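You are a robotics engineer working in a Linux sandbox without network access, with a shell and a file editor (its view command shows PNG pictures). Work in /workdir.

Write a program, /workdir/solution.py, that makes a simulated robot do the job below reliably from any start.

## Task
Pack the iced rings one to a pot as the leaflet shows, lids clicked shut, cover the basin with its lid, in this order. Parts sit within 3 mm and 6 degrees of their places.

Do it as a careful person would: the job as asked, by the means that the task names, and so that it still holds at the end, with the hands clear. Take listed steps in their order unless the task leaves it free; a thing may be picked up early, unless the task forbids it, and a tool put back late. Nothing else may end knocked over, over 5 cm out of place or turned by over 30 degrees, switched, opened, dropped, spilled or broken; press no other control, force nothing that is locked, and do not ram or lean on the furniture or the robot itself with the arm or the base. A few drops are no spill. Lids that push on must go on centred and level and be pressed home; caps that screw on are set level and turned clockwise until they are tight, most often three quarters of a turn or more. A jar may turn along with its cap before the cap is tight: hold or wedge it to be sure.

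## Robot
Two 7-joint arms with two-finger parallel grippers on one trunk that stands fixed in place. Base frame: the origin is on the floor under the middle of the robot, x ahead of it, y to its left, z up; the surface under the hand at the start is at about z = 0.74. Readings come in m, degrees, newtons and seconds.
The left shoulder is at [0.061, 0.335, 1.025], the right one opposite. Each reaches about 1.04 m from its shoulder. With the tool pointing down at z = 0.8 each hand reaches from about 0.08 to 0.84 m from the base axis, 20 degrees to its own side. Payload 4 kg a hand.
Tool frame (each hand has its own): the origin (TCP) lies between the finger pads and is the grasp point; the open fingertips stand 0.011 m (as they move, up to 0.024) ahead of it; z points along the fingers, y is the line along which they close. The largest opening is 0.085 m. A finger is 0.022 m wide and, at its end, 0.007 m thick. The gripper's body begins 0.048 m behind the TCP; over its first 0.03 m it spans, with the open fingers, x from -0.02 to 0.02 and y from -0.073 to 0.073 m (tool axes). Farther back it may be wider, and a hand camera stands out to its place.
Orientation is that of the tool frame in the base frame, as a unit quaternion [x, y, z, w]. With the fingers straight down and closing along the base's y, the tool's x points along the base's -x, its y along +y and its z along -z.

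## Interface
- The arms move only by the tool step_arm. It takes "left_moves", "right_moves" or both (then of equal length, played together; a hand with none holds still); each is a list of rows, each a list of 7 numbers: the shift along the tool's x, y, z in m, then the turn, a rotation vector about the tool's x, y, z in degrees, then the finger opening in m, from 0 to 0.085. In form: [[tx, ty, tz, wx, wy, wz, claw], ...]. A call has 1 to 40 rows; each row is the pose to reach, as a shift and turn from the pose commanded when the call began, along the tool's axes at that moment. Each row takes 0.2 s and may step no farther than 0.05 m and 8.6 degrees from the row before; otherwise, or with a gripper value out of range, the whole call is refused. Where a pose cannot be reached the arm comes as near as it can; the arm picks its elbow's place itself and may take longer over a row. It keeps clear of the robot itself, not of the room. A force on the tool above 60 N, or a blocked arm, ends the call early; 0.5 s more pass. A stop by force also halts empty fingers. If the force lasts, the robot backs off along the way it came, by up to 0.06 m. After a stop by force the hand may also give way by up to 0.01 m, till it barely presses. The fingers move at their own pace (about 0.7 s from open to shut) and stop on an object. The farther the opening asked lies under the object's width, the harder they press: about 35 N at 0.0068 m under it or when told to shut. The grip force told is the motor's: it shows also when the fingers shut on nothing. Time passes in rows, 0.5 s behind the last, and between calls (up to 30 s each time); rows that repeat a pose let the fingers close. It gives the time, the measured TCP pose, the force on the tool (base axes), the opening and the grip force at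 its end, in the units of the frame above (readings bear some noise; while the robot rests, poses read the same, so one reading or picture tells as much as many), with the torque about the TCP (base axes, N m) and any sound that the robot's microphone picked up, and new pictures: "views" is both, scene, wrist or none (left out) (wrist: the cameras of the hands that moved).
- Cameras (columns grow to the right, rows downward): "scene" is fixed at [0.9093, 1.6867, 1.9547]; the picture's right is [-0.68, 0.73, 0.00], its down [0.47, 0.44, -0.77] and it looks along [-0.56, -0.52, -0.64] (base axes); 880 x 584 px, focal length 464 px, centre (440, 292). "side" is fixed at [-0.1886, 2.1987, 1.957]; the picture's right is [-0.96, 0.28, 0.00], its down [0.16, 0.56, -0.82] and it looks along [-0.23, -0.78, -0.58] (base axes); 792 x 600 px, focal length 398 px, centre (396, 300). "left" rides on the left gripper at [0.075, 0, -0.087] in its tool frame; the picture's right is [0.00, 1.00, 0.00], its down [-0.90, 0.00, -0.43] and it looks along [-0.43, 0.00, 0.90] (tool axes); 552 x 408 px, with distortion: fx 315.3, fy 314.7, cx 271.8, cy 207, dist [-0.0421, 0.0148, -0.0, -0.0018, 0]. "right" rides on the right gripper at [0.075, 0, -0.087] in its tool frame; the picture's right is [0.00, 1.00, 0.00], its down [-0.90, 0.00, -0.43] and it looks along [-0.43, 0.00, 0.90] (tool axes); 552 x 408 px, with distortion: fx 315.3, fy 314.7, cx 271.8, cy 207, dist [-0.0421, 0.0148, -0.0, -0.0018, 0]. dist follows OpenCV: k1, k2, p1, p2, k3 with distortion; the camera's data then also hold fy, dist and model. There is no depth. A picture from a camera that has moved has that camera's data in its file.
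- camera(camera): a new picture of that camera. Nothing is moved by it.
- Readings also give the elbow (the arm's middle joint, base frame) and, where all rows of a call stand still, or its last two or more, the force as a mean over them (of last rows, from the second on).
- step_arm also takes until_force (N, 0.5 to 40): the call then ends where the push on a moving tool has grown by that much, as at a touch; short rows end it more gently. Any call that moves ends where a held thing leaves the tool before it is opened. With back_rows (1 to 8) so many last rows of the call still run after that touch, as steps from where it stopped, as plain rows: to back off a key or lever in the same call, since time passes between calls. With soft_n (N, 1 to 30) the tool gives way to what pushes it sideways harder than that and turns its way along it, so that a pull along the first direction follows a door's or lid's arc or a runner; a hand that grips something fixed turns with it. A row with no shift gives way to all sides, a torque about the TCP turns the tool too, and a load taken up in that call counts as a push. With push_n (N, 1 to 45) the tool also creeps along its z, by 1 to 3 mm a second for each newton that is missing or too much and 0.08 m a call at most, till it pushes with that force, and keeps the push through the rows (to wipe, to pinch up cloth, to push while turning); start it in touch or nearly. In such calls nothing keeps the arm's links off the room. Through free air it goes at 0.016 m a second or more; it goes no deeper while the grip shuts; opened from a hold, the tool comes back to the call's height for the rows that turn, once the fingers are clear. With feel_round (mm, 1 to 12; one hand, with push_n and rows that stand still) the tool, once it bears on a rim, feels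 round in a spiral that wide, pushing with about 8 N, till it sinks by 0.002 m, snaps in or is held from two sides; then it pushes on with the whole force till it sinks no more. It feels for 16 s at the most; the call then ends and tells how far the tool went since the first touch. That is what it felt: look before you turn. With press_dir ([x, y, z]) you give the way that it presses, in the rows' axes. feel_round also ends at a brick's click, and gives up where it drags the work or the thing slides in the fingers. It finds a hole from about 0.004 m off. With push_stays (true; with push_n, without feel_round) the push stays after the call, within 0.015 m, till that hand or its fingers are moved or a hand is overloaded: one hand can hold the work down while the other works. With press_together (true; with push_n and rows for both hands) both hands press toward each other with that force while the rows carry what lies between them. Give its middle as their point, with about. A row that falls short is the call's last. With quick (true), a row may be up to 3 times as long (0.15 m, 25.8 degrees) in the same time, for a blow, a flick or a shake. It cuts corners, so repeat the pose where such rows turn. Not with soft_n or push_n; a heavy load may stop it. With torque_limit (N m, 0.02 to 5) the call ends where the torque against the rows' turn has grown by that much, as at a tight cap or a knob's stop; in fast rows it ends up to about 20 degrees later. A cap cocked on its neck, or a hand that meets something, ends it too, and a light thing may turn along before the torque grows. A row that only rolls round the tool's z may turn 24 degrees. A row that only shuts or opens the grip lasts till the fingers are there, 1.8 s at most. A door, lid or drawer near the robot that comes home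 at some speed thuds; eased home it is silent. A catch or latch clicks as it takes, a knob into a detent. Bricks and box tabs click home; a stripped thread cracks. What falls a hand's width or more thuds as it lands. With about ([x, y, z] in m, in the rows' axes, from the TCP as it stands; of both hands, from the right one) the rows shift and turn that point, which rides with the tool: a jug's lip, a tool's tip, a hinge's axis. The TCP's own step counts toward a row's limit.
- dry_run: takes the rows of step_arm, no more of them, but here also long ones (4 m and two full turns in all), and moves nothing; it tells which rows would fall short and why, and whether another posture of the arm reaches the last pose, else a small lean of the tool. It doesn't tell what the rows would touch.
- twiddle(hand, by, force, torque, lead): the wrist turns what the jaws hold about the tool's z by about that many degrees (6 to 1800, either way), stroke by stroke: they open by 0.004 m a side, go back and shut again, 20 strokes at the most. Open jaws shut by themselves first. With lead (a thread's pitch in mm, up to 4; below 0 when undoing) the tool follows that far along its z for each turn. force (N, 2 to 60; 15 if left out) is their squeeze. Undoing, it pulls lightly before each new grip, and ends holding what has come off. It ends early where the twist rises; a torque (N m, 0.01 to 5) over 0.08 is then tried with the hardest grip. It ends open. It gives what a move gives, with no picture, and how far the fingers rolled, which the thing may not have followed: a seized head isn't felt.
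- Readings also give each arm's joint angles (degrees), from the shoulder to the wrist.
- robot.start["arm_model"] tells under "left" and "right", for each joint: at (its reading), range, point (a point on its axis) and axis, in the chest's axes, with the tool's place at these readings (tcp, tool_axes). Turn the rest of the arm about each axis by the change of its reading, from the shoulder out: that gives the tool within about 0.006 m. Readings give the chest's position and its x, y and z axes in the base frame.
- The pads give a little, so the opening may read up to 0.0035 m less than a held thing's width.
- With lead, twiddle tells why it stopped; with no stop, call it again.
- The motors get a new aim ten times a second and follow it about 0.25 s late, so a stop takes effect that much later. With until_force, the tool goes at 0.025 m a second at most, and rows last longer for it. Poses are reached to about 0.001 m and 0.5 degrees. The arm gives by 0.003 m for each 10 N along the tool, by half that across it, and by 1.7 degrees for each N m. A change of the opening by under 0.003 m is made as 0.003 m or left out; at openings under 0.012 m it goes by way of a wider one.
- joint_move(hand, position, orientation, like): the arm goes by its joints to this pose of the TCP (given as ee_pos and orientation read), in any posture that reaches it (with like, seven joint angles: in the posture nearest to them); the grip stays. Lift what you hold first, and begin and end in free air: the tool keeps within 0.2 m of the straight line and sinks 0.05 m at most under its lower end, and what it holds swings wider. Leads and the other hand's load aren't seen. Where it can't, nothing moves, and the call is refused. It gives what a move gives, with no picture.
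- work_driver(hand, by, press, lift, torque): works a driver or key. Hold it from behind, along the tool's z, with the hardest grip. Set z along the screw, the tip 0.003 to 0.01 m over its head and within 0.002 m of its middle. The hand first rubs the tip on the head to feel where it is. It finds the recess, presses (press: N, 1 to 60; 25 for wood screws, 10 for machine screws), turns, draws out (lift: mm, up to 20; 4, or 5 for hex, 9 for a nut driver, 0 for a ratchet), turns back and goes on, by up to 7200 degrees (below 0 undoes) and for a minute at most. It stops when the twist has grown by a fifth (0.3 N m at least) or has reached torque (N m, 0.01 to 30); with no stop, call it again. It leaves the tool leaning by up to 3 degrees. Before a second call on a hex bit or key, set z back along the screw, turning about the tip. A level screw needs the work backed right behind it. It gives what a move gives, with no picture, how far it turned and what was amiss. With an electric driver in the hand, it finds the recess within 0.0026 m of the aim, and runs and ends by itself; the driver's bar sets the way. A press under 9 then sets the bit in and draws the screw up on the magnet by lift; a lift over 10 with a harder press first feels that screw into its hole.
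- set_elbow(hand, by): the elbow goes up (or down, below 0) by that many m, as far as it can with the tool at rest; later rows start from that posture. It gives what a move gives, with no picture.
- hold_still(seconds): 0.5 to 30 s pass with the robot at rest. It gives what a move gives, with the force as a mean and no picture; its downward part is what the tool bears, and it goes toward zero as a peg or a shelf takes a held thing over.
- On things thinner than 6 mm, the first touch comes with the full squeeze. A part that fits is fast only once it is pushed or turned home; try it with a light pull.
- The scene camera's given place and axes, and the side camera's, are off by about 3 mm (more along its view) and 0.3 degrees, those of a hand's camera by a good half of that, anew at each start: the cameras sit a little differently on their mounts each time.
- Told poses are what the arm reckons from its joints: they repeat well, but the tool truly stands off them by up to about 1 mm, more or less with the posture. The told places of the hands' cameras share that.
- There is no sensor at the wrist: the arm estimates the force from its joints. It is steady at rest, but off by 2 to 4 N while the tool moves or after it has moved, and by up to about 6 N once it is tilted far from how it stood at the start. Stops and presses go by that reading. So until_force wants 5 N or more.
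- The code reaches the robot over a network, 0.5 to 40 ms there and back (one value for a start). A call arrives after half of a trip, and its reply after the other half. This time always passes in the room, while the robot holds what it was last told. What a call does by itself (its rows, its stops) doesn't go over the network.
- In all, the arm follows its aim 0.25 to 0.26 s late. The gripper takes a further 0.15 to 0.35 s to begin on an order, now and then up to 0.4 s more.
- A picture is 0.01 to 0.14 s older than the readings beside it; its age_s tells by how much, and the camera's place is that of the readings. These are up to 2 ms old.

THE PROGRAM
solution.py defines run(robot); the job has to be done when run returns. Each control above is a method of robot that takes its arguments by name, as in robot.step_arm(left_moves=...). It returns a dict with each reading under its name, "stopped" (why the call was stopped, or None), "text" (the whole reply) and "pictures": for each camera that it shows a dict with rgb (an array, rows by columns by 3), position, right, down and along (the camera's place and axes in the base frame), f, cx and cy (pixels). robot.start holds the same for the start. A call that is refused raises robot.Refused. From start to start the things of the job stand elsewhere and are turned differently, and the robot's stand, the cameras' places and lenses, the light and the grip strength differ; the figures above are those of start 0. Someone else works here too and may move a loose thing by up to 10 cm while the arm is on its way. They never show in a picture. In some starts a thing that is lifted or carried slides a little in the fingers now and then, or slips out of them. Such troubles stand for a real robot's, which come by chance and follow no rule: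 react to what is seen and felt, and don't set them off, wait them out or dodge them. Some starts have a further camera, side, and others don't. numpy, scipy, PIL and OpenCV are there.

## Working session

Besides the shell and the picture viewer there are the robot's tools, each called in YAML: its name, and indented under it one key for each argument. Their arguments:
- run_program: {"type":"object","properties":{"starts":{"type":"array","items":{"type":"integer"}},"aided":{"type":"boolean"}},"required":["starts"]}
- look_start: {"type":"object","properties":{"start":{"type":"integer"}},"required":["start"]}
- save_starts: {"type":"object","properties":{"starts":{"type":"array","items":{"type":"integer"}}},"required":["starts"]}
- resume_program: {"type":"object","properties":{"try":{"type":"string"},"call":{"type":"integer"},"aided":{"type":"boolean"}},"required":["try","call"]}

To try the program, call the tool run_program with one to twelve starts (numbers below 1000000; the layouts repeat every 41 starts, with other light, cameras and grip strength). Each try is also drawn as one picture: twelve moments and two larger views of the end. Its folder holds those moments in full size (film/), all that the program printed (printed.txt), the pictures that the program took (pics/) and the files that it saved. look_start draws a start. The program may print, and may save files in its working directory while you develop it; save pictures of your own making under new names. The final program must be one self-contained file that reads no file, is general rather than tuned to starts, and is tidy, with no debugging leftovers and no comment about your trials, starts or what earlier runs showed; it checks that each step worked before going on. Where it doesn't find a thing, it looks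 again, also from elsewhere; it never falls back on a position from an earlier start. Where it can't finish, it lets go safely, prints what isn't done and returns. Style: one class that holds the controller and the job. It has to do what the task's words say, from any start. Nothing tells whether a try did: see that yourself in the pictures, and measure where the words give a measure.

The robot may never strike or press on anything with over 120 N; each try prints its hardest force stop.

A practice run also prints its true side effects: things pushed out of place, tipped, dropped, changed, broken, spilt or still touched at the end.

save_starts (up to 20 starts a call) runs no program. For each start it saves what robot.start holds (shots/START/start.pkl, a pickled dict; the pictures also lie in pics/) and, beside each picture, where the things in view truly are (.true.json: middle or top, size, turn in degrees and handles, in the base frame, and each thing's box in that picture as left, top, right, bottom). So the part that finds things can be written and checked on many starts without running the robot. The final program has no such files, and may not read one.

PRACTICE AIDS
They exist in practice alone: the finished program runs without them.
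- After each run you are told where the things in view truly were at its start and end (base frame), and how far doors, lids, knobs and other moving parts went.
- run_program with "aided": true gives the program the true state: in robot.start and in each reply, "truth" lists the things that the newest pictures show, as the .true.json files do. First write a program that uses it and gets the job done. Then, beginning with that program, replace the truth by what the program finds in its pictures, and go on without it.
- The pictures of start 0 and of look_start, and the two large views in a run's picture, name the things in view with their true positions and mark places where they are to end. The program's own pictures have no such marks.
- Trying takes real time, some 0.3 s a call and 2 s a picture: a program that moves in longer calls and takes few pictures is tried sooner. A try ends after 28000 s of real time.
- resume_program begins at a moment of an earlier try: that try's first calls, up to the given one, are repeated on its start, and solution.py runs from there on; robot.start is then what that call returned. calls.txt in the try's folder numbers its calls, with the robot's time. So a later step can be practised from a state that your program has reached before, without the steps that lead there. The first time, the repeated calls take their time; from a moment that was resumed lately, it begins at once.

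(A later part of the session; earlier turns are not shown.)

```bash
cd /workdir; cat src/p5_job.py | head -c 29000
```

```text
    # ------------------------------------------------------------------ taking and setting down

    def seize(self, hand, thing, place, grip, tolerance=0.004, shortfall=0.002):
        """From above the thing: goes down round it, grips it and checks the grip."""
        kind = thing.kind
        self.lower(hand, place @ grip, axis=place[:3, 2])
        if self.short_of(hand, place @ grip) > shortfall:
            raise RuntimeError(f"something is in the way at the {kind.name}")
        self.move(hand, opening=kind.squeeze)
        if self.state[hand + "_finger_force"] < 2 or abs(self.state[hand + "_width"] - kind.width) > tolerance:
            raise RuntimeError(f"the {kind.name} is not properly in the fingers")
        held = inv(self.tool(hand)) @ place
        held[1, 3] = 0
        self.forget([thing])
        self.load = SimpleNamespace(thing=thing, hand=hand, held=held, source=self.tool(hand))

    def take(self, plan, free):
        """From above the thing: looks at it closely and grips it."""
        hand, thing, kind = plan.hand, plan.thing, plan.thing.kind
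        turn = inv(thing.place) @ nudged(plan.place, thing.place[:3, 3] - plan.place[:3, 3])
        hover = nudged(thing.place @ turn @ plan.grip, (kind.solids[-1].top + kind.depth + 0.012) * UP)
        view = self.lower(hand, hover, look=True)
        seen = self.fit(view, kind.model, thing.place, free)
        if self.short_of(hand, hover) > 0.003 or not seen.good or apart(seen.place, thing.place) > 0.006:
            raise RuntimeError(f"the {kind.name} is not where it was")
        self.seize(hand, thing, seen.place @ turn, plan.grip)
        self.taken.append(thing)

    def fetch(self, kind, goal, hand, icing=None):
        """Picks up a pot, a lid or a ring of that icing, in a grip that suits the goal."""
        for _ in range(4):
            things = self.gather(kind, icing, 1)
            if not things:
                raise RuntimeError(f"no {icing or 'loose'} {kind.name} is to be seen")
            plan = self.plan(things, goal, hand)
            self.last_seen = plan.place
            before = [thing.place for thing in self.loose(kind)]
            view = self.travel(plan.hand, plan.place @ plan.grip, opening=kind.gap, look=True)
            found = self.notice(view, kind, plan.place, 0.1)
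            if not any(thing is plan.thing for thing in found):
                raise RuntimeError(f"the {kind.name} is not where it was")
            if all(min(apart(thing.place, old) for old in before) < 0.004 for thing in found):
                break
        self.take(plan, "xy")

    def holding_at(self, goal):
        """The hand's pose that has the load at the goal."""
        load = self.load
        _, place = self.best_turn(load.hand, load.thing, goal, inv(load.held))
        if place is None:
            raise RuntimeError(f"the place of the {load.thing.kind.name} is out of reach")
        return place @ inv(load.held)

    def well_pose(self, well, height):
        """The pose at that height over a well's floor, in the middle of the well or of its pot."""
        pot = self.packed(POT, well)
        place = self.board.place @ pose((*well, height - WELL_DEPTH))
        return nudged(place, [*(pot.place - place)[:2, 3], 0]) if pot else place

    def see_pot(self, view, well):
        pot = self.packed(POT, well)
        seen = self.fit(self.unobstructed(view, pot), POT.model, pot.place, "xy", reach=5)
        if seen.good and apart(seen.place, pot.place) < 0.004:
            pot.place = seen.place

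    def line_up(self, well, height, lift, model):
        """Brings the load to hover over a well; returns the hand's pose that has it at that height in the well."""
        load, hand = self.load, self.load.hand
        for _ in range(4):
            tool = self.holding_at(self.well_pose(well, height))
            view = self.travel(hand, nudged(tool, pose(yaw=yaw_of(tool))[:3, 0] * -0.07), look=True)
            if not self.still_there(view, self.board):
                self.find_again(self.board, hand)
                continue
            if self.packed(POT, well):
                self.see_pot(view, well)
            goal = self.well_pose(well, height)
            hover = nudged(tool, goal[:3, 3] - (tool @ load.held)[:3, 3] + lift * UP)
            self.travel(hand, hover)
            view = self.lower(hand, hover, look=True)
            seen = self.fit(view, model, view.tool @ load.held, "xy", reach=14)
            if seen.good:
                load.held = inv(view.tool) @ seen.place
            if self.short_of(hand, hover) < 0.003 and self.still_there(view, self.board):
                return nudged(tool, goal[:3, 3] - (tool @ load.held)[:3, 3])
        raise RuntimeError(f"the {load.thing.kind.name} cannot be lined up with its place")

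    def release(self):
        """Opens the fingers, takes them up and returns the view from there."""
        load, self.load = self.load, None
        self.move(load.hand, self.tool(load.hand), opening=load.thing.kind.gap)
        return self.rise(load.hand, 0.045, look=True)

    def put_back(self):
        if self.load:
            hand, source = self.load.hand, self.load.source
            self.travel(hand, source)
            self.lower(hand, source)
            self.release()

    def retrieve(self, kind, stray, spot):
        """Grips a thing however it leans, rights it and sets it down at the spot."""
        hand, axis = self.home(kind)[1], stray[:3, 2]
        place = pose(stray[:3, 3] + kind.waist * (UP - axis))
        bearing = self.bearing(hand, place[:3, 3])
        leaning = SimpleNamespace(**vars(kind))
        leaning.depth = min(kind.waist + 0.011, kind.height - 0.0025)
        leaning.turns = [yaw for yaw in ROUND if abs(axis @ pose(yaw=yaw)[:3, 1]) < 0.18 + 0.03 * self.setbacks]
        halfway = 28 + lean_of(axis, max(leaning.turns, key=lambda yaw: np.cos(np.radians(yaw - bearing)))) / 2
        leaning.pitches = sorted(range(0, 61, 10), key=lambda pitch: abs(pitch - halfway))
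        plan = self.plan([SimpleNamespace(kind=leaning, place=place)], None, hand)
        self.travel(plan.hand, plan.place @ plan.grip, opening=kind.gap)
        self.seize(plan.hand, self.add(kind, spot), plan.place, plan.grip, tolerance=0.008, shortfall=0.006)
        self.rise(plan.hand, 0.03)
        pitch = lean_of(plan.grip[:3, 2], 0) - lean_of(axis, yaw_of(plan.place))
        self.load.held = inv(self.grip(leaning, np.clip(pitch, 5, 50), 0))
        self.load.source = self.holding_at(spot)
        self.put_back()

    def round_up(self, kind, icing):
        """After a setback: counts the things still to be packed, and brings one that has strayed back to its kind."""
        home, hand = self.home(kind)
        count = ICING.count(icing) if icing else len(WELLS)
        count -= sum(thing.kind is kind and thing.icing == icing and thing.well is not None for thing in self.things)
        self.gather(kind, icing, count)
        self.forget([thing for thing in self.loose(kind)
                     if (np.abs((inv(home.place) @ thing.place)[:2, 3]) > home.kind.solids[0].half - 0.015).any()
                     or (self.setbacks > 1 and apart(thing.place, self.last_seen) < 0.02)])
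        spots = [thing.place for thing in self.taken if thing.kind is kind]
        if spots and sum(thing.icing == icing for thing in self.loose(kind)) < count:
            stray = self.trace(hand, home.place @ pose((kind.kept, 0, 0)), kind)
            if stray:
                self.retrieve(kind, stray.place, max(reversed(spots), key=lambda spot: min(
                    [0.08] + [apart(spot, thing.place) for thing in self.loose(kind)])))
                self.forget(self.loose(kind))
        self.park()

    def recover(self):
        """Frees the hand and takes it up; only the sign, which cannot stand by itself, stays in the fingers."""
        at_limit = "out of reach" in self.state["text"]
        self.forget(self.loose(POT) + self.loose(LID) + self.loose(RING))
        if self.busy and not self.load:
            self.move(self.busy, self.tool(self.busy), opening=min(OPEN, self.state[self.busy + "_width"] + 0.01))
        if self.load and self.load.thing.kind is not SIGN:
            self.put_back()
        if self.busy:
            self.travel(self.busy, nudged(self.aim[self.busy], 0.03 * UP))
        if self.busy and at_limit:
            self.unfold(self.busy, POSTURE[self.busy])

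    # ------------------------------------------------------------------ the job

    def get_ready(self):
        self.things = []
        self.board = self.tray = self.basin = self.cover = None
        self.board = self.add(BOARD, self.find(BOARD, "right", (0.64, -0.12), radius=0.35))

    def survey(self):
        self.things = [self.board]
        board = self.board.place
        self.basin = self.add(BASIN, self.find(BASIN, "left", apply(board, (-0.1, 0.33, 0))))
        self.cover = self.add(COVER, self.find(COVER, "left", apply(board, (-0.16, 0.05, 0))))
        self.tray = self.add(TRAY, self.find(TRAY, "right", apply(board, (-0.1, -0.26, 0))))
        self.add(SIGN, self.sign_home())
        self.rightmost = min(self.rightmost, self.tray.place[1, 3] - 0.2)

    def inspect(self, well):
        """A view from right above a well, where a pot's glossy floor mirrors no lamp, or from in front of the slot."""
        def look():
            if well == SLOT:
                return self.overlook("right", self.sign_goal()[:3, 3], 0.2, yaw_of(self.board.place), 45)
            middle = self.well_pose(well, 0)[:3, 3]
            return self.travel("right", pose(middle, self.bearing("right", middle), 40), opening=OPEN, look=True)

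        view = look()
        if self.still_there(view, self.board):
            return view
        self.find_again(self.board, "right")
        return look()

    def seated(self, view, kind, well):
        """The pose of the pot, ring or lid in its place at the well, if the view shows it there."""
        model, height, play = {"pot": (EMPTY_POT, POT.height, 0.003), "lid": (LID_ON_POT, LID_TOP, 0.002),
                               "ring": (RING_IN_POT, POT_FLOOR + RING.height, 0.006)}[kind.name]
        if kind is not POT:
            self.see_pot(view, well)
        if kind is RING:  # The pot's floor may glare as white as icing, so its edge is left out.
            edge = apply(self.well_pose(well, POT_FLOOR), circle(0.0225, 0, UP)[:, 0])
            view = self.hiding(view, np.stack([edge, np.roll(edge, 1, axis=0)], axis=1), margin=1)
        goal = self.well_pose(well, height)
        seen = self.fit(view, model, goal, "xy")
        if seen.good and seen.shown > 0.5 and apart(seen.place, goal) < play:
            return seen.place
        return goal if kind is LID and self.clicks else None

    def bring(self, kind, well, carry, icing=None):
        """Has a thing carried to the well unless it is there already; returns its pose as seen there."""
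        place = self.seated(self.inspect(well), kind, well) if self.setbacks else None
        if place is None:
            if self.setbacks:
                self.round_up(kind, icing)
            carry()
            self.last_seen = self.well_pose(well, 0)
            place = self.seated(self.release(), kind, well)
        if place is None:
            raise RuntimeError(f"the {kind.name} does not sit in its place")
        return place

    def set_pot(self, well):
        def carry():
            self.fetch(POT, self.well_pose(well, POT.height), "right")
            for _ in range(3):
                tool = self.line_up(well, POT.height, WELL_DEPTH + 0.008, EMPTY_POT)
                self.lower(self.busy, nudged(tool, -0.001 * UP), stride=0.003)
                if self.short_of(self.busy, tool) < 0.006:
                    return
            raise RuntimeError("the pot does not go into its well")

        self.add(POT, self.bring(POT, well, carry), well=well)

    def drag(self, hand, ring, goal):
        """Draws a ring along to the goal, with the shut fingertips in its hole; returns the view afterwards."""
        start = self.aim[hand]
        tool = self.touching(start, ring[:3, 3] + 0.006 * UP)
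        way = (goal - ring)[:2, 3] * (1 + HOLE_PLAY / apart(goal, ring))
        self.move(hand, nudged(tool, 0.015 * UP), opening=0, stride=0.02, settle=5)
        self.lower(hand, tool, force=6, stride=0.002)
        self.move(hand, nudged(self.aim[hand], [*way, 0]), stride=0.001)
        self.rise(hand, 0.015)
        return self.move(hand, start, opening=RING.gap, stride=0.02, settle=5, look=True)

    def centre_ring(self, well, place):
        """Drags the ring to the middle of its well and its pot, which may slide along; returns the ring's pose."""
        for tolerance in (0.0011, 0.0011, 0.0011, 0.0013, 0.0016, 0.0022):
            pot = self.well_pose(well, 0)
            middle = nudged(pot, (apply(self.board.place, (*well, 0)) - pot[:3, 3]) / 2)
            if apart(place, middle) < tolerance:
                return place
            place = self.seated(self.drag(self.busy, place, middle), RING, well)
            if place is None:
                raise RuntimeError("the ring has left its place")
        raise RuntimeError("the ring stays off the middle")

    def set_ring(self, well, icing):
        def carry():
            over_rim = POT.height + RING.depth + 0.002
            self.fetch(RING, self.well_pose(well, over_rim), "left", icing)
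            tool = self.line_up(well, over_rim, 0.008, RING_IN_POT)
            self.lower(self.busy, tool, stride=0.003)

        self.add(RING, self.centre_ring(well, self.bring(RING, well, carry, icing)), well=well, icing=icing)

    def press(self, hand, lid, force):
        """Presses a lid's middle with the shut fingertips; returns the view afterwards.

        The arm yields outwards under the load, so it aims a little inwards to push straight down.
        """
        start = self.aim[hand]
        tool = self.touching(start, lid[:3, 3])
        down = apply(pose(yaw=self.bearing(hand, lid[:3, 3]), pitch=-14), -UP)
        self.move(hand, nudged(tool, 0.02 * UP), opening=0, stride=0.02, settle=5)
        self.lower(hand, nudged(tool, 0.002 * UP))
        self.move(hand, settle=14, push_n=force, press_dir=(down @ (tool @ FLIP)[:3, :3]).tolist())
        self.move(hand, nudged(self.aim[hand], -0.05 * down), stride=0.02)
        return self.move(hand, start, opening=LID.gap, stride=0.02, settle=5, look=True)

    def turn_over(self, place, well):
        """Takes a lid off its pot and passes it to the left hand, which grips it from the other side and lays it on."""
        plan = self.plan([self.add(LID, place)], None, "right")
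        self.travel("right", plan.place @ plan.grip, opening=LID.gap)
        self.seize("right", plan.thing, plan.place, plan.grip)
        load, grip = self.load, self.grip(LID, 36, -90)
        self.travel("right", PARKED["right"])
        self.move("right", PASSING @ inv(load.held))
        turned = self.tool("right") @ load.held @ pose(-LID.height * UP) @ FLIP
        before = turned @ pose(0.07 * UP) @ grip
        self.move("left", before, opening=LID.gap)
        self.move("left", turned @ grip, stride=0.006)
        self.move("left", opening=LID.squeeze)
        load.hand, load.held = "left", inv(grip)
        self.move("right", opening=LID.gap)
        self.move("left", before, REST["left"])
        load.source = self.line_up(well, LID_TOP, 0.012, LID_ON_POT)
        self.put_back()

    def set_lid(self, well):
        def carry():
            ring = self.seated(self.inspect(well), RING, well)
            if ring is not None:
                self.centre_ring(well, ring)
            self.park()
            self.fetch(LID, self.well_pose(well, LID_TOP), "right")
            tool = self.line_up(well, LID_TOP, 0.012, LID_ON_POT)
            self.lower(self.busy, nudged(tool, -0.0015 * UP), stride=0.003)

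        self.clicks = self.clicks if self.setbacks else 0
        place = self.bring(LID, well, carry)
        for force in (16, 24, 32):
            view = self.press(self.busy, place, force)
            place = self.seated(view, LID, well)
            if place is None:
                raise RuntimeError("the lid has left its place")
            if self.clicks:
                self.add(LID, place, well=well)
                return
        if self.fit(view, LID_ON_POT, place, "xy").support < 0.8:  # Upside down, a lid shows no grey rim.
            rim = self.fit(view, LID_ON_POT, nudged(place, 0.01 * UP), "xy").place
            self.turn_over(nudged(rim, -0.005 * UP), well)
        raise RuntimeError("the lid does not click shut")

    def sign_home(self):
        return self.standing(SIGN, self.tray.place @ pose((SIGN.kept, 0, 0)))

    def sign_goal(self):
        return self.board.place @ pose((*SLOT, SIGN.height - WELL_DEPTH))

    def slotted(self):
        """The sign's pose if it stands in its slot, whose play may let it lean."""
        view, stem = self.inspect(SLOT), pose((SIGN.height - WELL_DEPTH / 2) * UP)
        pivot = self.sign_goal() @ inv(stem)
        seen = max((self.fit(view, SIGN_FACE, pivot @ pose(pitch=lean) @ stem, "xyv", reach=5)
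                    for lean in (0, -3.5, 3.5, -7, 7)), key=attrgetter("overall"))
        if seen.good and seen.shown > 0.6 and apart(seen.place @ inv(stem), pivot) < 0.003:
            return seen.place
        return None

    def trace_sign(self):
        stray = self.trace("right", self.sign_home(), FALLEN_SIGN, SIGN_ON_EDGE)
        if not stray:
            raise RuntimeError("the sign is not to be seen")
        if stray.kind is FALLEN_SIGN:
            sign = stray.place @ pose((SIGN.height / 2, 0, 0), pitch=-90)
        else:  # The top edge tells nothing of a lean.
            sign = stray.place @ pose(pitch=-lean_of(stray.place[:3, 2], yaw_of(stray.place)))
        return sign @ pose(yaw=180 * (sign[1, 1] < 0))

    def plan_sign(self, sign, pitches, downs):
        """The best grip on a sign's side edges, so far down from its top, or None if no hand reaches it."""
        kind = SimpleNamespace(**{**vars(SIGN), "pitches": [pitch for pitch in pitches if 0 < pitch < 66], "depth": 0})
        things, lean = [], lean_of(sign[:3, 2], yaw_of(sign))
        for down in downs:
            place = sign @ pose(-down * UP, pitch=-lean)
            place = place if abs(lean) < 30 else pose(place[:3, 3], yaw_of(sign))
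            room = place[2, 3] - self.standing(FALLEN_SIGN, place)[2, 3]
            things.append(SimpleNamespace(kind=kind, place=nudged(place, -np.clip(room, 0.001, 0.007) * UP)))
        try:
            return self.plan(things, None, "right")
        except RuntimeError:
            return None

    def regrip_sign(self, sign):
        """Grips the sign however it lies. Unless that grip suits the slot, lays it on the tray, top towards the robot.

        From there the hand, rolled half round, takes it in the grip that does.
        """
        spot = pose(apply(self.tray.place, (0.06, 0.03, TRAY.floor)))
        lean = lean_of(sign[:3, 2], yaw_of(sign))
        rolled = lean > 80 and apart(sign, spot) < 0.07
        plan = self.plan_sign(sign, lean + np.array(SIGN.pitches) * (-1 if rolled else 1), (0.02, 0.012))
        suits = plan and self.clearance([plan.place @ plan.grip], SIGN.gap, None)[0] > 0
        if not suits:
            plan = self.plan_sign(sign, (25, 35, 15, 45, 5), (0.02, 0.012, 0.03, 0.04, 0.05))
        if plan is None:
            raise RuntimeError("no hand reaches the sign")
        hand, roll = plan.hand, pose(yaw=180 if rolled and suits else 0)
        self.travel(hand, plan.place @ plan.grip @ roll, opening=SIGN.gap)
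        self.seize(hand, SimpleNamespace(kind=SIGN), plan.place, plan.grip @ roll, shortfall=0.008)
        self.load.held = self.load.held @ inv(plan.place) @ sign @ roll
        self.rise(hand, 0.025)
        if not suits:
            angle = lean_of(plan.grip[:3, 2], 0) - lean
            tool = pose(spot[:3, 3] + 0.017 * UP, self.bearing(hand, spot[:3, 3]), np.clip(90 - abs(angle), 5, 35))
            self.load.source = tool @ pose(yaw=180 if angle > 0 else 0)
            self.park()
            self.put_back()
            self.last_seen = spot
            self.park()

    def take_sign(self):
        """Takes the sign from its stand, if it is there."""
        if self.setbacks:
            self.find_again(self.tray, "right")
        stand = self.sign_home()
        view = self.overlook("right", stand[:3, 3], 0.2 + 0.03 * self.setbacks, yaw_of(stand), 45)
        place = self.spot(view, SIGN, stand, 0.03 + 0.03 * self.setbacks)
        self.forget(self.loose(SIGN))
        self.last_seen = stand
        if place is not None:
            seen = self.fit(view, SIGN_FACE, place, "xyvw")
            plan = self.plan([self.add(SIGN, seen.place if seen.good else place)], self.sign_goal(), "right")
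            self.travel(plan.hand, plan.place @ plan.grip, opening=SIGN.gap)
            self.take(plan, "xyw")
            self.rise(plan.hand, 0.025)

    def see_sign(self, view):
        """Notes how the sign sits in the fingers."""
        slides = sorted(itertools.product((-0.004, 0, 0.004), [0], np.arange(-0.018, 0.013, 0.003)), key=norm)
        fits = [self.fit(self.unmasked(view), SIGN_FACE, nudged(view.tool @ self.load.held, slide), "xyzvw", reach=5)
                for slide in slides]
        seen = max(fits, key=lambda seen: round(seen.overall, 1))
        if seen.good:
            self.load.held = inv(view.tool) @ seen.place

    def aim_sign(self):
        """Holds the sign just beyond its slot, where both show; returns the hand's pose that has it in the slot."""
        load = self.load
        beyond = self.sign_goal() @ pose((0.005, 0, WELL_DEPTH + 0.004))
        view = self.lower(load.hand, beyond @ inv(load.held), look=True)
        self.see_sign(view)
        slot = self.fit(self.unobstructed(view), SLOT_ALONE, self.board.place, reach=5)
        if slot.good and slot.shown > 0.5:
            self.shift(self.board, slot.place)
        return self.sign_goal() @ inv(load.held)

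    def insert_sign(self):
        hand = self.load.hand
        view = self.travel(hand, nudged(self.holding_at(self.sign_goal()), (-0.06, 0, 0)), look=True)
        self.see_sign(view)
        if not self.still_there(view, self.board):
            self.find_again(self.board, hand)
        self.travel(hand, self.holding_at(self.sign_goal()))
        for offset in (0, 0, -0.0006, 0.0006, -0.0012, 0.0012):
            tool = nudged(self.aim_sign(), (offset, 0, 0))
            self.rise(hand, max(0, WELL_DEPTH + 0.004 - (self.aim[hand] - tool)[2, 3]))
            self.see_sign(self.lower(hand, nudged(tool, -0.002 * UP), stride=0.002, force=6, look=True))
            foot = apply(self.tool(hand) @ self.load.held, -SIGN.height * UP)
            if foot[2] < self.board.place[2, 3] - WELL_DEPTH / 2:
                self.move(hand, nudged(self.tool(hand), 0.0012 * UP))
                return
            self.rise(hand, 0.008)
        raise RuntimeError("the sign does not go into its slot")

    def set_sign(self):
        if not any(thing.kind is SIGN for thing in self.taken):
            self.take_sign()
        for tolerance in np.linspace(0.002, 0.0045, 8):
            if self.load:
                self.insert_sign()
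                self.last_seen = self.sign_goal()
                self.release()
            sign = self.slotted()
            if sign is not None and apart(sign, self.sign_goal()) < tolerance:
                self.add(SIGN, sign, well=SLOT)
                return
            self.regrip_sign(self.trace_sign() if sign is None else sign)
        raise RuntimeError("the sign does not stand upright in its slot")

    def peer_past(self, view, thing):
        """A view from where, at about the same height, most of a thing's edge shows past the load."""
        view, points = self.unobstructed(view), apply(thing.place, thing.kind.model.points)
        shifts = itertools.product(np.arange(-0.18, 0.01, 0.02), np.arange(-0.16, 0.17, 0.02), [0.02])
        tools = [self.within_reach(view.hand, nudged(view.tool, shift)) for shift in shifts]
        shown = [self.sample(view.free, self.project(view, points - (tool - view.tool)[:3, 3])[None]).sum()
                 for tool in tools]
        return self.travel(view.hand, tools[np.argmax(shown)], stride=0.02, look=True)

    def covered(self):
        """Whether the basin lid's knob shows in the middle of the basin."""
        view = self.overlook("left", self.basin.place[:3, 3], 0.38, pitch=24)
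        seat = self.fit(view, BASIN.model, self.basin.place, reach=5)
        knob = self.fit(view, KNOB, nudged(self.basin.place, COVER_SEAT * UP), "xy")
        return (seat.good and knob.good and apart(knob.place, seat.place) < 0.003
                and self.colour(view, nudged(knob.place, 0.037 * UP)) == "blue")

    def retrieve_cover(self):
        """Unless the basin lid lies flat on the table, finds its knob and lays it back where it was."""
        home = self.cover.place
        if self.spot(self.overlook("left", home[:3, 3], 0.45), COVER, home, 0.15) is not None:
            return
        knob = self.trace("left", home, STRAY_KNOB)
        if not knob:
            raise RuntimeError("the basin lid is not to be seen")
        view = self.overlook("left", knob.place[:3, 3], 0.4)
        fits = [self.fit(view, UNDER_KNOB, knob.place @ pose(yaw=yaw), "w", reach=24) for yaw in range(0, 180, 6)]
        place = max(fits, key=attrgetter("overall")).place @ pose((0, 0, -0.041))
        plan = self.plan([SimpleNamespace(kind=COVER, place=place)], home, "left")
        self.travel(plan.hand, nudged(plan.place @ plan.grip, 0.06 * UP), opening=COVER.gap + 0.01)
        self.seize(plan.hand, self.cover, plan.place, plan.grip, shortfall=0.007)
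        self.load.source = self.holding_at(home)
        self.rise(plan.hand, 0.07)
        self.put_back()
        self.park()

    def lower_cover(self):
        """Lowers the basin lid into its seat, after a look at how it hangs from where it hides the basin."""
        load, hand, seat = self.load, self.load.hand, nudged(self.basin.place, COVER_SEAT * UP)
        for _ in range(3):
            view = self.travel(hand, nudged(self.holding_at(seat), 0.11 * UP), stride=0.02, look=True)
            seen = self.fit(view, COVER.model, view.tool @ load.held, "xyzuvw", reach=14)
            if seen.overall > 0.7 * seen.shown:
                load.held = inv(view.tool) @ seen.place
            tool = self.holding_at(seat)
            self.lower(hand, nudged(tool, 0.008 * UP))
            self.lower(hand, nudged(tool, -0.004 * UP), stride=0.002)
            if abs(self.short_of(hand, tool)) < 0.002:
                return
        raise RuntimeError("the basin lid does not sink into its seat")

    def set_cover(self):
        if self.setbacks:
            self.retrieve_cover()
        self.find_again(self.basin, "left")
        self.find_again(self.cover, "left")
        plan = self.plan([self.cover], self.basin.place, "left")
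        hand = plan.hand
        view = self.travel(hand, nudged(plan.place @ plan.grip, 0.12 * UP), opening=COVER.gap, look=True)
        if not self.still_there(view, self.cover):
            raise RuntimeError("the basin lid is not where it was")
        self.take(plan, "xyw")
        view = self.travel(hand, self.holding_at(self.basin.place), stride=0.02, look=True)
        if not self.still_there(self.peer_past(view, self.basin), self.basin):
            raise RuntimeError("the basin is not where it was")
        self.lower_cover()
        self.last_seen = self.basin.place
        self.release()
        if not self.covered():
            raise RuntimeError("the basin lid does not sit in its seat")

    def persist(self, name, step):
        """Carries a step out, and after a setback tries it again."""
        for self.setbacks in range(9):
            try:
                if self.setbacks:
                    self.recover()
                if not self.load:
                    self.park()
                step()
                return True
            except (RuntimeError, self.robot.Refused) as setback:
                print(f"{name}: {setback}")
        return False

    def work(self):
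        steps = [("find the board", self.get_ready)]
        steps += [(f"check the {hand} camera", partial(self.calibrate, hand)) for hand in ("right", "left")]
        steps += [("find the tray and the basin", self.survey)]
        steps += [(f"set pot {n}", partial(self.set_pot, well)) for n, well in enumerate(WELLS, 1)]
        steps += [(f"fill pot {n + 1}", partial(self.set_ring, WELLS[n], ICING[n])) for n in (3, 4, 5, 0, 1, 2)]
        steps += [(f"shut pot {n}", partial(self.set_lid, well)) for n, well in enumerate(WELLS, 1)]
        steps += [("set the sign up", self.set_sign), ("cover the basin", self.set_cover)]
        while 
```

```bash
cd /workdir; tail -n 25 src/p5_job.py; cat src/p3_vision.py src/p4_find.py
```

```text
                    self.recover()
                if not self.load:
                    self.park()
                step()
                return True
            except (RuntimeError, self.robot.Refused) as setback:
                print(f"{name}: {setback}")
        return False

    def work(self):
        steps = [("find the board", self.get_ready)]
        steps += [(f"check the {hand} camera", partial(self.calibrate, hand)) for hand in ("right", "left")]
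        steps += [("find the tray and the basin", self.survey)]
        steps += [(f"set pot {n}", partial(self.set_pot, well)) for n, well in enumerate(WELLS, 1)]
        steps += [(f"fill pot {n + 1}", partial(self.set_ring, WELLS[n], ICING[n])) for n in (3, 4, 5, 0, 1, 2)]
        steps += [(f"shut pot {n}", partial(self.set_lid, well)) for n, well in enumerate(WELLS, 1)]
        steps += [("set the sign up", self.set_sign), ("cover the basin", self.set_cover)]
        while steps and self.persist(*steps[0]):
            steps.pop(0)
        self.persist("clear the hands", lambda: (self.put_back(), self.park()))
        print("Not done: " + ", ".join(name for name, _ in steps) + "." if steps else "The job is done.")


def run(robot):
    Packer(robot).work()
    # ------------------------------------------------------------------ pictures

    def make_view(self, hand, picture):
        """The picture with its camera's pose and a mask of the pixels that the fingers leave free."""
        axes = np.array([picture["right"], picture["down"], picture["along"]], float).T
        told = nudged(np.eye(4), picture["position"], Rotation.from_matrix(axes).as_rotvec())
        view = SimpleNamespace(
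            hand=hand, told=told, camera=told @ self.mount[hand], tool=self.tool(hand),
            image=cv2.GaussianBlur(picture["rgb"].astype(np.float32), (0, 0), 0.7),
            free=np.zeros(picture["rgb"].shape[:2], np.uint8),
            focal=np.array([picture["f"], picture.get("fy", picture["f"])]),
            centre=np.array([picture["cx"], picture["cy"]]), lens=picture.get("dist", np.zeros(5)))
        view.free[3:-28, 3:-3] = 1
        return self.hiding(view, [apply(view.tool, part) for part in gripper(self.state[hand + "_width"])])

    @staticmethod
    def unmasked(view):
        return SimpleNamespace(**{**vars(view), "free": np.ones_like(view.free)})

    def hiding(self, view, bodies, margin=5):
        """The view without the pixels of these convex bodies."""
        free = view.free.copy()
        for points in bodies:
            hull = cv2.convexHull(self.project(view, points).clip(-3000, 3000).astype(np.int32))
            cv2.fillConvexPoly(free, hull, 0)
            cv2.polylines(free, [hull], True, 0, 2 * margin)
        return SimpleNamespace(**{**vars(view), "free": free})

    @staticmethod
    def body(kind, place):
        solid = kind.solids[0]
        outline = loop(*solid.half, solid.radius, solid.top, UP, foot=(0, -solid.top - kind.height), spacing=0.004)
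        return apply(place, np.vstack(outline[:, :2]))

    @staticmethod
    def project(view, points, camera=None):
        camera = view.camera if camera is None else camera
        local = (points - camera[:3, 3]) @ camera[:3, :3]
        depth = np.maximum(local[..., 2], 1e-3)
        x, y = (local[..., 0] / depth).clip(-3, 3), (local[..., 1] / depth).clip(-3, 3)
        k1, k2, p1, p2 = view.lens[:4]
        r = x * x + y * y
        gain = 1 + k1 * r + k2 * r * r
        bent = [x * gain + 2 * p1 * x * y + p2 * (r + 2 * x * x), y * gain + p1 * (r + 2 * y * y) + 2 * p2 * x * y]
        return np.stack(bent, -1) * view.focal + view.centre

    @staticmethod
    def sample(image, pixels):
        pixels = pixels.astype(np.float32)
        return cv2.remap(image, pixels[..., 0], pixels[..., 1], cv2.INTER_LINEAR)

    def edges(self, view, model, place, reach):
        """Seeks each of the model's edge points across its edge, within reach pixels."""
        points = apply(place, model.points)
        pixels = self.project(view, points)
        along = self.project(view, points + 1e-4 * model.tangents @ place[:3, :3].T) - pixels
        along /= norm(along, axis=1, keepdims=True) + 1e-12
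        out = np.c_[-along[:, 1], along[:, 0]]
        feet = self.project(view, apply(place, model.feet))
        lower = (((feet - pixels) * out).sum(1) > 0)[:, None]
        pixels = np.where(lower, feet, pixels)
        steps = np.arange(-reach - 1.5, reach + 1.51, 0.5)
        track = pixels[:, None] + steps[None, :, None] * out[:, None]
        profile = np.mean([self.sample(view.image, track + k * along[:, None]) for k in (-2, -1, 0, 1, 2)], 0)
        profile = np.einsum("nsc,nc->ns", profile, model.colours)
        fall = (profile[:, :-4] - profile[:, 4:]) / 2
        rows, best = np.arange(len(points)), fall[:, 1:-1].argmax(1) + 1
        before, peak, after = fall[rows, best - 1], fall[rows, best], fall[rows, best + 1]
        bend = np.minimum(before - 2 * peak + after, -1e-6)
        offset = steps[best + 2] + 0.25 * np.clip((before - after) / bend, -1, 1)
        shown = self.sample(view.free, pixels[None])[0] > 0
        found = shown & (peak > model.contrast) & (peak >= np.maximum(before, after))
        found &= self.sample(view.free, (pixels + offset[:, None] * out)[None])[0] > 0
        return SimpleNamespace(points=np.where(lower, model.feet, model.points), out=out, offset=offset,
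                               pixels=pixels + offset[:, None] * out, shown=shown, found=found)

    def misfit(self, view, edges, place, camera=None):
        error = ((self.project(view, apply(place, edges.points), camera) - edges.pixels) * edges.out).sum(1)
        return error[edges.found]

    def fit(self, view, model, place, free="xyw", reach=8):
        """Refines a pose along the free axes (x, y, z and turns u, v, w about them).

        Tells the share of the model's edge that shows, and the share of that which the picture bears out.
        """
        scale = np.array([axis in free for axis in "xyzuvw"]) * [1e-3, 1e-3, 1e-3, 1e-2, 1e-2, 1e-2]
        basis = np.diag(scale)[scale > 0]
        rough = model.rough * view.focal[0] / norm((place - view.camera)[:3, 3])

        def changed(values):
            return nudged(place, *np.split(values @ basis, 2))

        for width in [w for w in (24, 14, 8, 5) if w <= reach] + [3, 2]:
            edges = self.edges(view, model, place, width + rough)
            if edges.found.sum() >= 8:
                place = changed(least_squares(
                    lambda values: np.r_[self.misfit(view, edges, changed(values)), 0.1 * values],
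                    np.zeros(len(basis)), loss="cauchy", f_scale=0.25 * width * model.slack + rough, max_nfev=20).x)
        edges = self.edges(view, model, place, 3 + rough)
        borne_out = edges.found & (np.abs(edges.offset) < model.slack + rough)
        support = min([borne_out[part & edges.shown].mean() for part in model.parts
                       if edges.shown[part].sum() >= min(12, part.sum())], default=0.0)
        return SimpleNamespace(place=place, shown=edges.shown.mean(), support=support, good=support >= model.needs,
                               overall=borne_out.mean())

    def search(self, view, model, near, radius, yaws=(0,), count=1, blur=1.0):
        """The level poses within the radius at which the picture's edges match the model best."""
        cell, size = 0.0015, norm(model.points[:, :2], axis=1).max()
        half, margin = int((radius + size) / cell) + 2, int(size / cell) + 2
        xs = np.arange(-half, half + 1) * cell
        grid = np.stack([*np.meshgrid(xs, xs, indexing="ij"), np.zeros((len(xs),) * 2)], -1)
        pixels = self.project(view, grid + near[:3, 3] + np.median(model.points[:, 2]) * UP)
        plan = cv2.GaussianBlur(self.sample(view.image, pixels), (0, 0), blur)
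        free = cv2.erode(self.sample(view.free, pixels), np.ones((5, 5), np.uint8))
        fields = []
        for colour in np.unique(model.colours, axis=0):
            slope = np.stack(np.gradient(plan @ colour.astype(np.float32)), -1)
            slope *= (free / np.sqrt((slope ** 2).sum(-1) + (model.contrast / blur) ** 2))[..., None]
            fields.append(((model.colours == colour).all(1), slope.astype(np.float32)))
        scores = []
        for yaw in yaws:
            turn, score = pose(yaw=yaw)[:2, :2], 0
            for chosen, slope in fields:
                kernel = np.zeros((2 * margin + 1, 2 * margin + 1, 2), np.float32)
                cells = np.rint(model.points[chosen, :2] @ turn.T / cell).astype(int) + margin
                np.add.at(kernel, tuple(cells.T), -model.normals[chosen, :2] @ turn.T / len(model.points))
                score = score + cv2.matchTemplate(slope, kernel, cv2.TM_CCORR)
            scores.append(score)
        score, best_yaw = np.max(scores, 0), np.argmax(scores, 0)
        grid = grid[margin:-margin, margin:-margin]
        score[norm(grid, axis=-1) > radius] = -1
        places = []
        while len(places) < count and score.max() > 0.1:
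            peak = np.unravel_index(score.argmax(), score.shape)
            places.append(pose(near[:3, 3] + grid[peak], yaws[best_yaw[peak]]))
            score[norm(grid - grid[peak], axis=-1) < min(size, 0.03)] = -1
        return places

    def outline(self, view, circles, poses):
        """For each pose (position, tilt and spin), a hoop's pixels and its normals there as complex numbers."""
        turns = tilted(poses[:, 3:]).as_matrix().swapaxes(1, 2)
        points = poses[:, None, :3] + circles.points @ turns
        pixels = self.project(view, points) @ [1, 1j]
        out = 1j * (self.project(view, points + 1e-4 * circles.tangents @ turns) @ [1, 1j] - pixels)
        out *= np.sign((out.conj() * (pixels - pixels.mean(1, keepdims=True))).real) / (np.abs(out) + 1e-12)
        pixels += out * circles.tube * view.focal[0] / norm(points - view.camera[:3, 3], axis=-1)
        return np.stack([pixels.real, pixels.imag], -1), -np.sign(circles.tube) * out if circles.tube else out ** 2

    def unexplained(self, view, kind):
        """The directions of those edges in the view that no known thing accounts for.

        A ring and the sign are paler than what lies round them, the knob is blue, a pot is amber,
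        and a lid is a faint line on grey.
        """
        free, palest = view.free.copy(), view.image.min(2, keepdims=True)
        if kind.hoops[0].tube:
            image, grain = palest, 32
        elif kind is STRAY_KNOB:
            image, grain = view.image, 4
            free &= cv2.dilate((image[..., 2] > 1.5 * image[..., 0]).astype(np.uint8), np.ones((5, 5)))
        elif kind is POT:
            image, grain = view.image, 8
            free &= cv2.dilate((image @ [1, 1, -2] > 0.5 * image.sum(2)).astype(np.uint8), np.ones((7, 7)))
        else:
            image, grain = view.image - cv2.GaussianBlur(view.image, (0, 0), 1), 0.5
            free &= cv2.dilate((palest > 0.55 * view.image).all(2).astype(np.uint8), np.ones((3, 3)))
        for thing in self.things:
            if thing.kind in {"ring": [RING], "sign": []}.get(kind.name, [POT, LID]):
                poses = np.r_[change(np.eye(4), thing.place)][None]
                lines = [self.outline(view, circles, poses)[0][0] for circles in thing.kind.hoops]
                cv2.polylines(free, [line.round().astype(np.int32) for line in lines], True, 0, 3)
        down, right = np.gradient(image, axis=(0, 1))
        slope, energy = right + 1j * down, (right ** 2 + down ** 2).sum(2)
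        energy = np.maximum(energy, 0.5 * cv2.dilate(energy, np.ones((3, 3)))) + grain
        field = slope.sum(2) / np.sqrt(energy) if kind.hoops[0].tube else (slope ** 2).sum(2) / energy
        return np.stack([field.real, field.imag], -1) * free[..., None]

    def scan(self, views, kind, near):
        """The pose, at any height and tilt, in which a thing best fits the views' unexplained edges.

        Its trust is above 0 where the find is likely and above 1 where it is sure.
        """
        fields, count = [self.unexplained(view, kind) for view in views], 160000

        def likeness(poses, fields):
            scores = []
            for view, field in zip(views, fields):
                pixels, normals = map(np.hstack, zip(*[self.outline(view, circles, poses) for circles in kind.hoops]))
                scores.append((self.sample(field, pixels) @ [1, 1j] * normals.conj()).real.mean(1))
            oddness = norm(np.c_[(poses[:, :2] - near[:2]) / 0.13, poses[:, 3:5] / 1.8], axis=1)
            return (np.mean(scores, 0) + np.min(scores, 0)) / (2 + oddness ** 2)

        tilts = np.radians(kind.steepest) * self.chance.random(count) ** 2 * np.exp(6.28j * self.chance.random(count))
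        heights = TABLE + kind.height + self.chance.uniform(-0.001, 0.05, count)
        spins = self.chance.normal(np.pi * (np.arange(count) % 2), 0.5) * kind.spins
        poses = np.c_[self.chance.normal(near[:2], 0.035, (count, 2)), heights, tilts.real, tilts.imag, spins]
        spread = np.array([7e-4, 7e-4, 7e-4, 0.06, 0.06, 0.03 * kind.spins])
        for keep, blur in (1000, 3), (500, 2.2), (200, 1.5), (60, 1), (20, 0.7), (10, 0.5), (1, 0.5):
            blurred = [cv2.GaussianBlur(field, (0, 0), blur) for field in fields]
            scores = np.hstack([likeness(poses[at:at + 1000], blurred) for at in range(0, len(poses), 1000)])
            poses = poses[np.argsort(-scores)]
            cells = np.round(poses / np.repeat([0.003, 0.3], 3) / blur)
            poses = poses[np.sort(np.unique(cells, axis=0, return_index=True)[1])[:keep]]
            steps = self.chance.normal(0, blur * spread, (39, len(poses), 6))
            flipped = np.c_[poses[:, :3], poses[:, 3:] * (1 - np.pi / norm(poses[:, 3:], axis=1, keepdims=True))]
            if kind.spins:
                flipped = poses + [0, 0, 0, 0, 0, np.pi]
            poses = np.vstack([poses, *(poses + steps), *(flipped + steps)])
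            poses = poses[norm(poses[:, 3:5], axis=1) <= np.radians(kind.steepest)]
        likely, sure = kind.likeness
        return SimpleNamespace(kind=kind, place=nudged(np.eye(4), poses[0, :3], tilted(poses[0, 3:]).as_rotvec()),
                               trust=(scores.max() - likely) / (sure - likely))

    # ------------------------------------------------------------------ finding things

    def add(self, kind, place, **traits):
        self.things.append(SimpleNamespace(**{"kind": kind, "place": place, "well": None, "icing": None, **traits}))
        return self.things[-1]

    def forget(self, things):
        self.things = [thing for thing in self.things if not any(thing is gone for gone in things)]

    def loose(self, kind):
        return [thing for thing in self.things if thing.kind is kind and thing.well is None]

    def packed(self, kind, well):
        return next((thing for thing in self.things if thing.kind is kind and thing.well == well), None)

    def standing(self, kind, place):
        """The level pose that a thing of this kind has when it stands there."""
        floor = TABLE
        for base in (self.tray, self.basin, self.board):
            if base and base.kind is not kind:
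                local, solid = apply(inv(base.place), place[:3, 3]), base.kind.solids[0]
                if (np.abs(local[:2]) < solid.half).all():
                    floor = base.place[2, 3] + base.kind.floor
        return pose([*place[:2, 3], floor + kind.height], yaw_of(place))

    def model_of(self, kind):
        if kind is not BOARD:
            return kind.model
        hollows = [edges for well, edges in zip(WELLS, WELL_EDGES) if not self.packed(POT, well)]
        hollows += [] if self.packed(SIGN, SLOT) else [SLOT_EDGES]
        return shape(*BOARD_EDGES, hints=hollows, contrast=2.5, needs=0.5, slack=2)

    def spot(self, view, kind, near, radius):
        """The pose of a large thing within the radius, if the view shows it."""
        model = self.model_of(kind)
        for guess in self.search(view, model, near, radius, kind.yaws, count=3, blur=1.5):
            seen = self.fit(view, model, guess, "xyzw")
            error = seen.place[2, 3] - near[2, 3]
            if seen.good and seen.shown > 0.6 and abs(error) < 0.012:
                return nudged(seen.place, -error * UP)
        return None

    def find(self, kind, hand, near, radius=0.3):
        """Looks for a large thing from above, and again from other places till it shows."""
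        for eye, x, y in ((hand, 0, 0), (hand, 0, 0.14), (hand, -0.12, 0), (OTHER[hand], 0, 0), (hand, 0.1, -0.06)):
            view = self.overlook(eye, np.array([near[0] + x, near[1] + y, TABLE]), 0.5)
            place = self.spot(view, kind, pose([*near[:2], TABLE + kind.height]), radius)
            if place is not None:
                return place
        raise RuntimeError(f"the {kind.name} is not to be seen")

    def shift(self, thing, place):
        """Notes a thing's new pose, and takes what is packed on the board along."""
        motion, thing.place = place @ inv(thing.place), place
        for one in self.things:
            if thing is self.board and one.well is not None:
                one.place = motion @ one.place

    def unobstructed(self, view, target=None):
        """The view without the load and the things packed on the board, but for the target."""
        bodies = [self.body(thing.kind, thing.place) for thing in self.things
                  if thing.well is not None and thing is not target and thing.kind is not RING]
        if self.load:
            bodies.append(self.body(self.load.thing.kind, view.tool @ self.load.held))
        return self.hiding(view, bodies, margin=3)

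    def still_there(self, view, thing):
        """Whether the view shows a large thing about where it was; notes its pose if so."""
        seen = self.fit(self.unobstructed(view), self.model_of(thing.kind), thing.place)
        if seen.good and apart(seen.place, thing.place) < 0.005:
            self.shift(thing, seen.place)
            return True
        return False

    def find_again(self, thing, hand):
        self.shift(thing, self.find(thing.kind, hand, thing.place[:3, 3], radius=0.15))

    def see_fingers(self, view):
        """The hand's pose as its own camera sees it, from the inner edges of the fingertips."""
        opening = self.state[view.hand + "_width"]
        tips = [sides(loop(0.009, opening / 2, 0, -fingertip(opening), WOOD, spacing=0.001))[side] for side in (1, 3)]
        seen = self.fit(self.unmasked(view), shape(*tips, contrast=4, needs=0.6, slack=1.5), view.tool, "xyz", reach=14)
        if not seen.good:
            raise RuntimeError("the fingers are not to be seen")
        return seen.place

    def calibrate(self, hand):
        """Finds how the hand's camera sits on its mount, from three views of the board and one of the fingers."""
        model, outward = self.model_of(BOARD), 1 if hand == "left" else -1
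        views, sightings = [], []
        for turn, pitch, distance in ((0, 28, 0.33), (-20, 45, 0.24), (38, 45, 0.26)):
            middle = self.board.place[:3, 3]
            view = self.overlook(hand, middle, distance, self.bearing(hand, middle) + outward * turn, pitch)
            place = self.spot(view, BOARD, self.board.place, 0.13)
            if place is None:
                self.find_again(self.board, hand)
                raise RuntimeError("the board is not where it was")
            self.shift(self.board, place)
            views.append(view)
            sightings.append(inv(view.camera) @ self.fit(view, model, place, "xyzuvw", reach=14).place)
        close = self.travel(hand, pose(middle, self.bearing(hand, middle), 33), opening=0.045, look=True)
        fingers = inv(close.camera) @ self.see_fingers(close)

        def unknowns(values):
            return (nudged(np.eye(4), values[:3] * 1e-3, values[3:6] * 1e-3),
                    nudged(place, [*values[6:8] * 1e-3, 0], values[8] * 1e-3 * UP))

        def errors(values):
            mount, board = unknowns(values)
            changes = [change(board, view.told @ mount @ seen) for view, seen in zip(views, sightings)]
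            return np.r_[values[:6] / [1.7, 1.7, 3, 5, 5, 5], (np.array(changes) / [[0.0007], [0.001]]).ravel(),
                         (inv(close.tool) @ close.told @ mount @ fingers)[1:3, 3] / [0.0003, 0.0015]]

        result = least_squares(errors, np.zeros(9))
        if np.abs(result.fun).max() > 6:
            raise RuntimeError("the views of the board disagree")
        self.mount[hand], board = unknowns(result.x)
        self.shift(self.board, board)

    def colour(self, view, place):
        """The colour of a ring or a knob, from the pixels that are not overexposed."""
        points = np.vstack([circle(radius, 0.004, UP, spacing=0.002) for radius in np.arange(0.007, 0.0165, 0.001)])
        pixels = self.sample(view.image, self.project(view, apply(place, points[:, 0]))[None])[0]
        peak = pixels.max(1)
        red, green, blue = np.log(pixels[peak <= max(245, np.percentile(peak, 15))] + 1).T
        magenta = np.median(red + blue - 2 * green)
        warmth = np.median(red - blue)
        if abs(warmth) > 0.7:
            return "plain" if warmth > 0 else "blue"
        return "pink" if magenta > 0.12 else "green" if magenta < -0.1 else "white"

    def notice(self, view, kind, near, radius):
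        """Brings the list of loose pots, lids or rings up to date with what the view shows within the radius."""
        known = [thing for thing in self.loose(kind) if apart(thing.place, near) < radius]
        guesses = [thing.place for thing in known]
        guesses += self.search(view, kind.model, self.standing(kind, near), radius, count=10)
        size, found = kind.solids[0].radius, []
        for index, guess in enumerate(guesses):
            others = [thing for thing in self.things if thing.well is not None or thing.kind is POT is not kind]
            if any(apart(guess, thing.place) < 1.5 * size for thing in found + others):
                continue
            seen = self.fit(view, kind.model, self.standing(kind, guess), "xy")
            if seen.good and seen.shown > 0.6:
                thing = next((one for one in self.loose(kind) if apart(one.place, seen.place) < size), None)
                found.append(thing or self.add(kind, seen.place))
                found[-1].place = seen.place
                if kind is RING and seen.shown > 0.95:
                    found[-1].icing = self.colour(view, seen.place)
            elif index < len(known) and seen.shown > 0.9 and seen.support < 0.6 * kind.model.needs:
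                self.forget([known[index]])
        return found

    def home(self, kind):
        """Where things of a kind are kept, and the hand on that side."""
        return (self.basin, "left") if kind is RING else (self.tray, "right")

    def gather(self, kind, icing, count):
        """The loose things of a kind; looks where they are kept, and then round about, till so many are known."""
        home, hand = self.home(kind)
        for x, y in (0, 0), (-0.07, 0), (0.07, 0), (0, 0.12), (0, -0.12):
            if sum(thing.icing == icing for thing in self.loose(kind)) >= count:
                break
            if x == y == 0 and self.setbacks:
                self.find_again(home, hand)
            near = self.standing(kind, nudged(home.place @ pose((kind.kept, 0, 0)), (x, y, 0)))
            self.notice(self.overlook(hand, near[:3, 3], 0.27), kind, near, 0.17)
        return [thing for thing in self.loose(kind) if thing.icing == icing]

    def sight(self, hand, kinds, point):
        """Scans three views of the point for things of these kinds that are not accounted for."""
        bearing, outward = self.bearing(hand, point), 1 if hand == "left" else -1
        farther = 0.1 if kinds[0] is STRAY_KNOB else 0
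        self.park()
        views = [self.overlook(hand, point, distance + farther, bearing + outward * turn, pitch)
                 for distance, turn, pitch in ((0.27, 0, 25), (0.19, 25, 45), (0.19, -20, 12))]
        return max((self.scan(views, kind, point) for kind in kinds), key=attrgetter("trust"))

    def trace(self, hand, home, *kinds):
        """A stray thing, sought round where it was last seen and round its home, or None."""
        shifts = [(0, 0, 0)] + [pose(yaw=angle)[:3, 0] * 0.09 for angle in range(0, 360, 60)]
        best = SimpleNamespace(trust=0)
        for middle, shift in itertools.product((self.last_seen, home), shifts):
            point = np.array([*middle[:2, 3], TABLE + 0.025]) + shift
            if point[1] > self.rightmost and best.trust <= 1:
                finds = [best, self.sight(hand, kinds, point)]
                if finds[1].trust > best.trust and apart(finds[1].place, pose(point)) > 0.02:
                    finds.append(self.sight(hand, kinds, finds[1].place[:3, 3]))
                best = max(finds, key=attrgetter("trust"))
        self.park()
        if not best.trust:
            return None
        self.last_seen = best.place
        return best
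```

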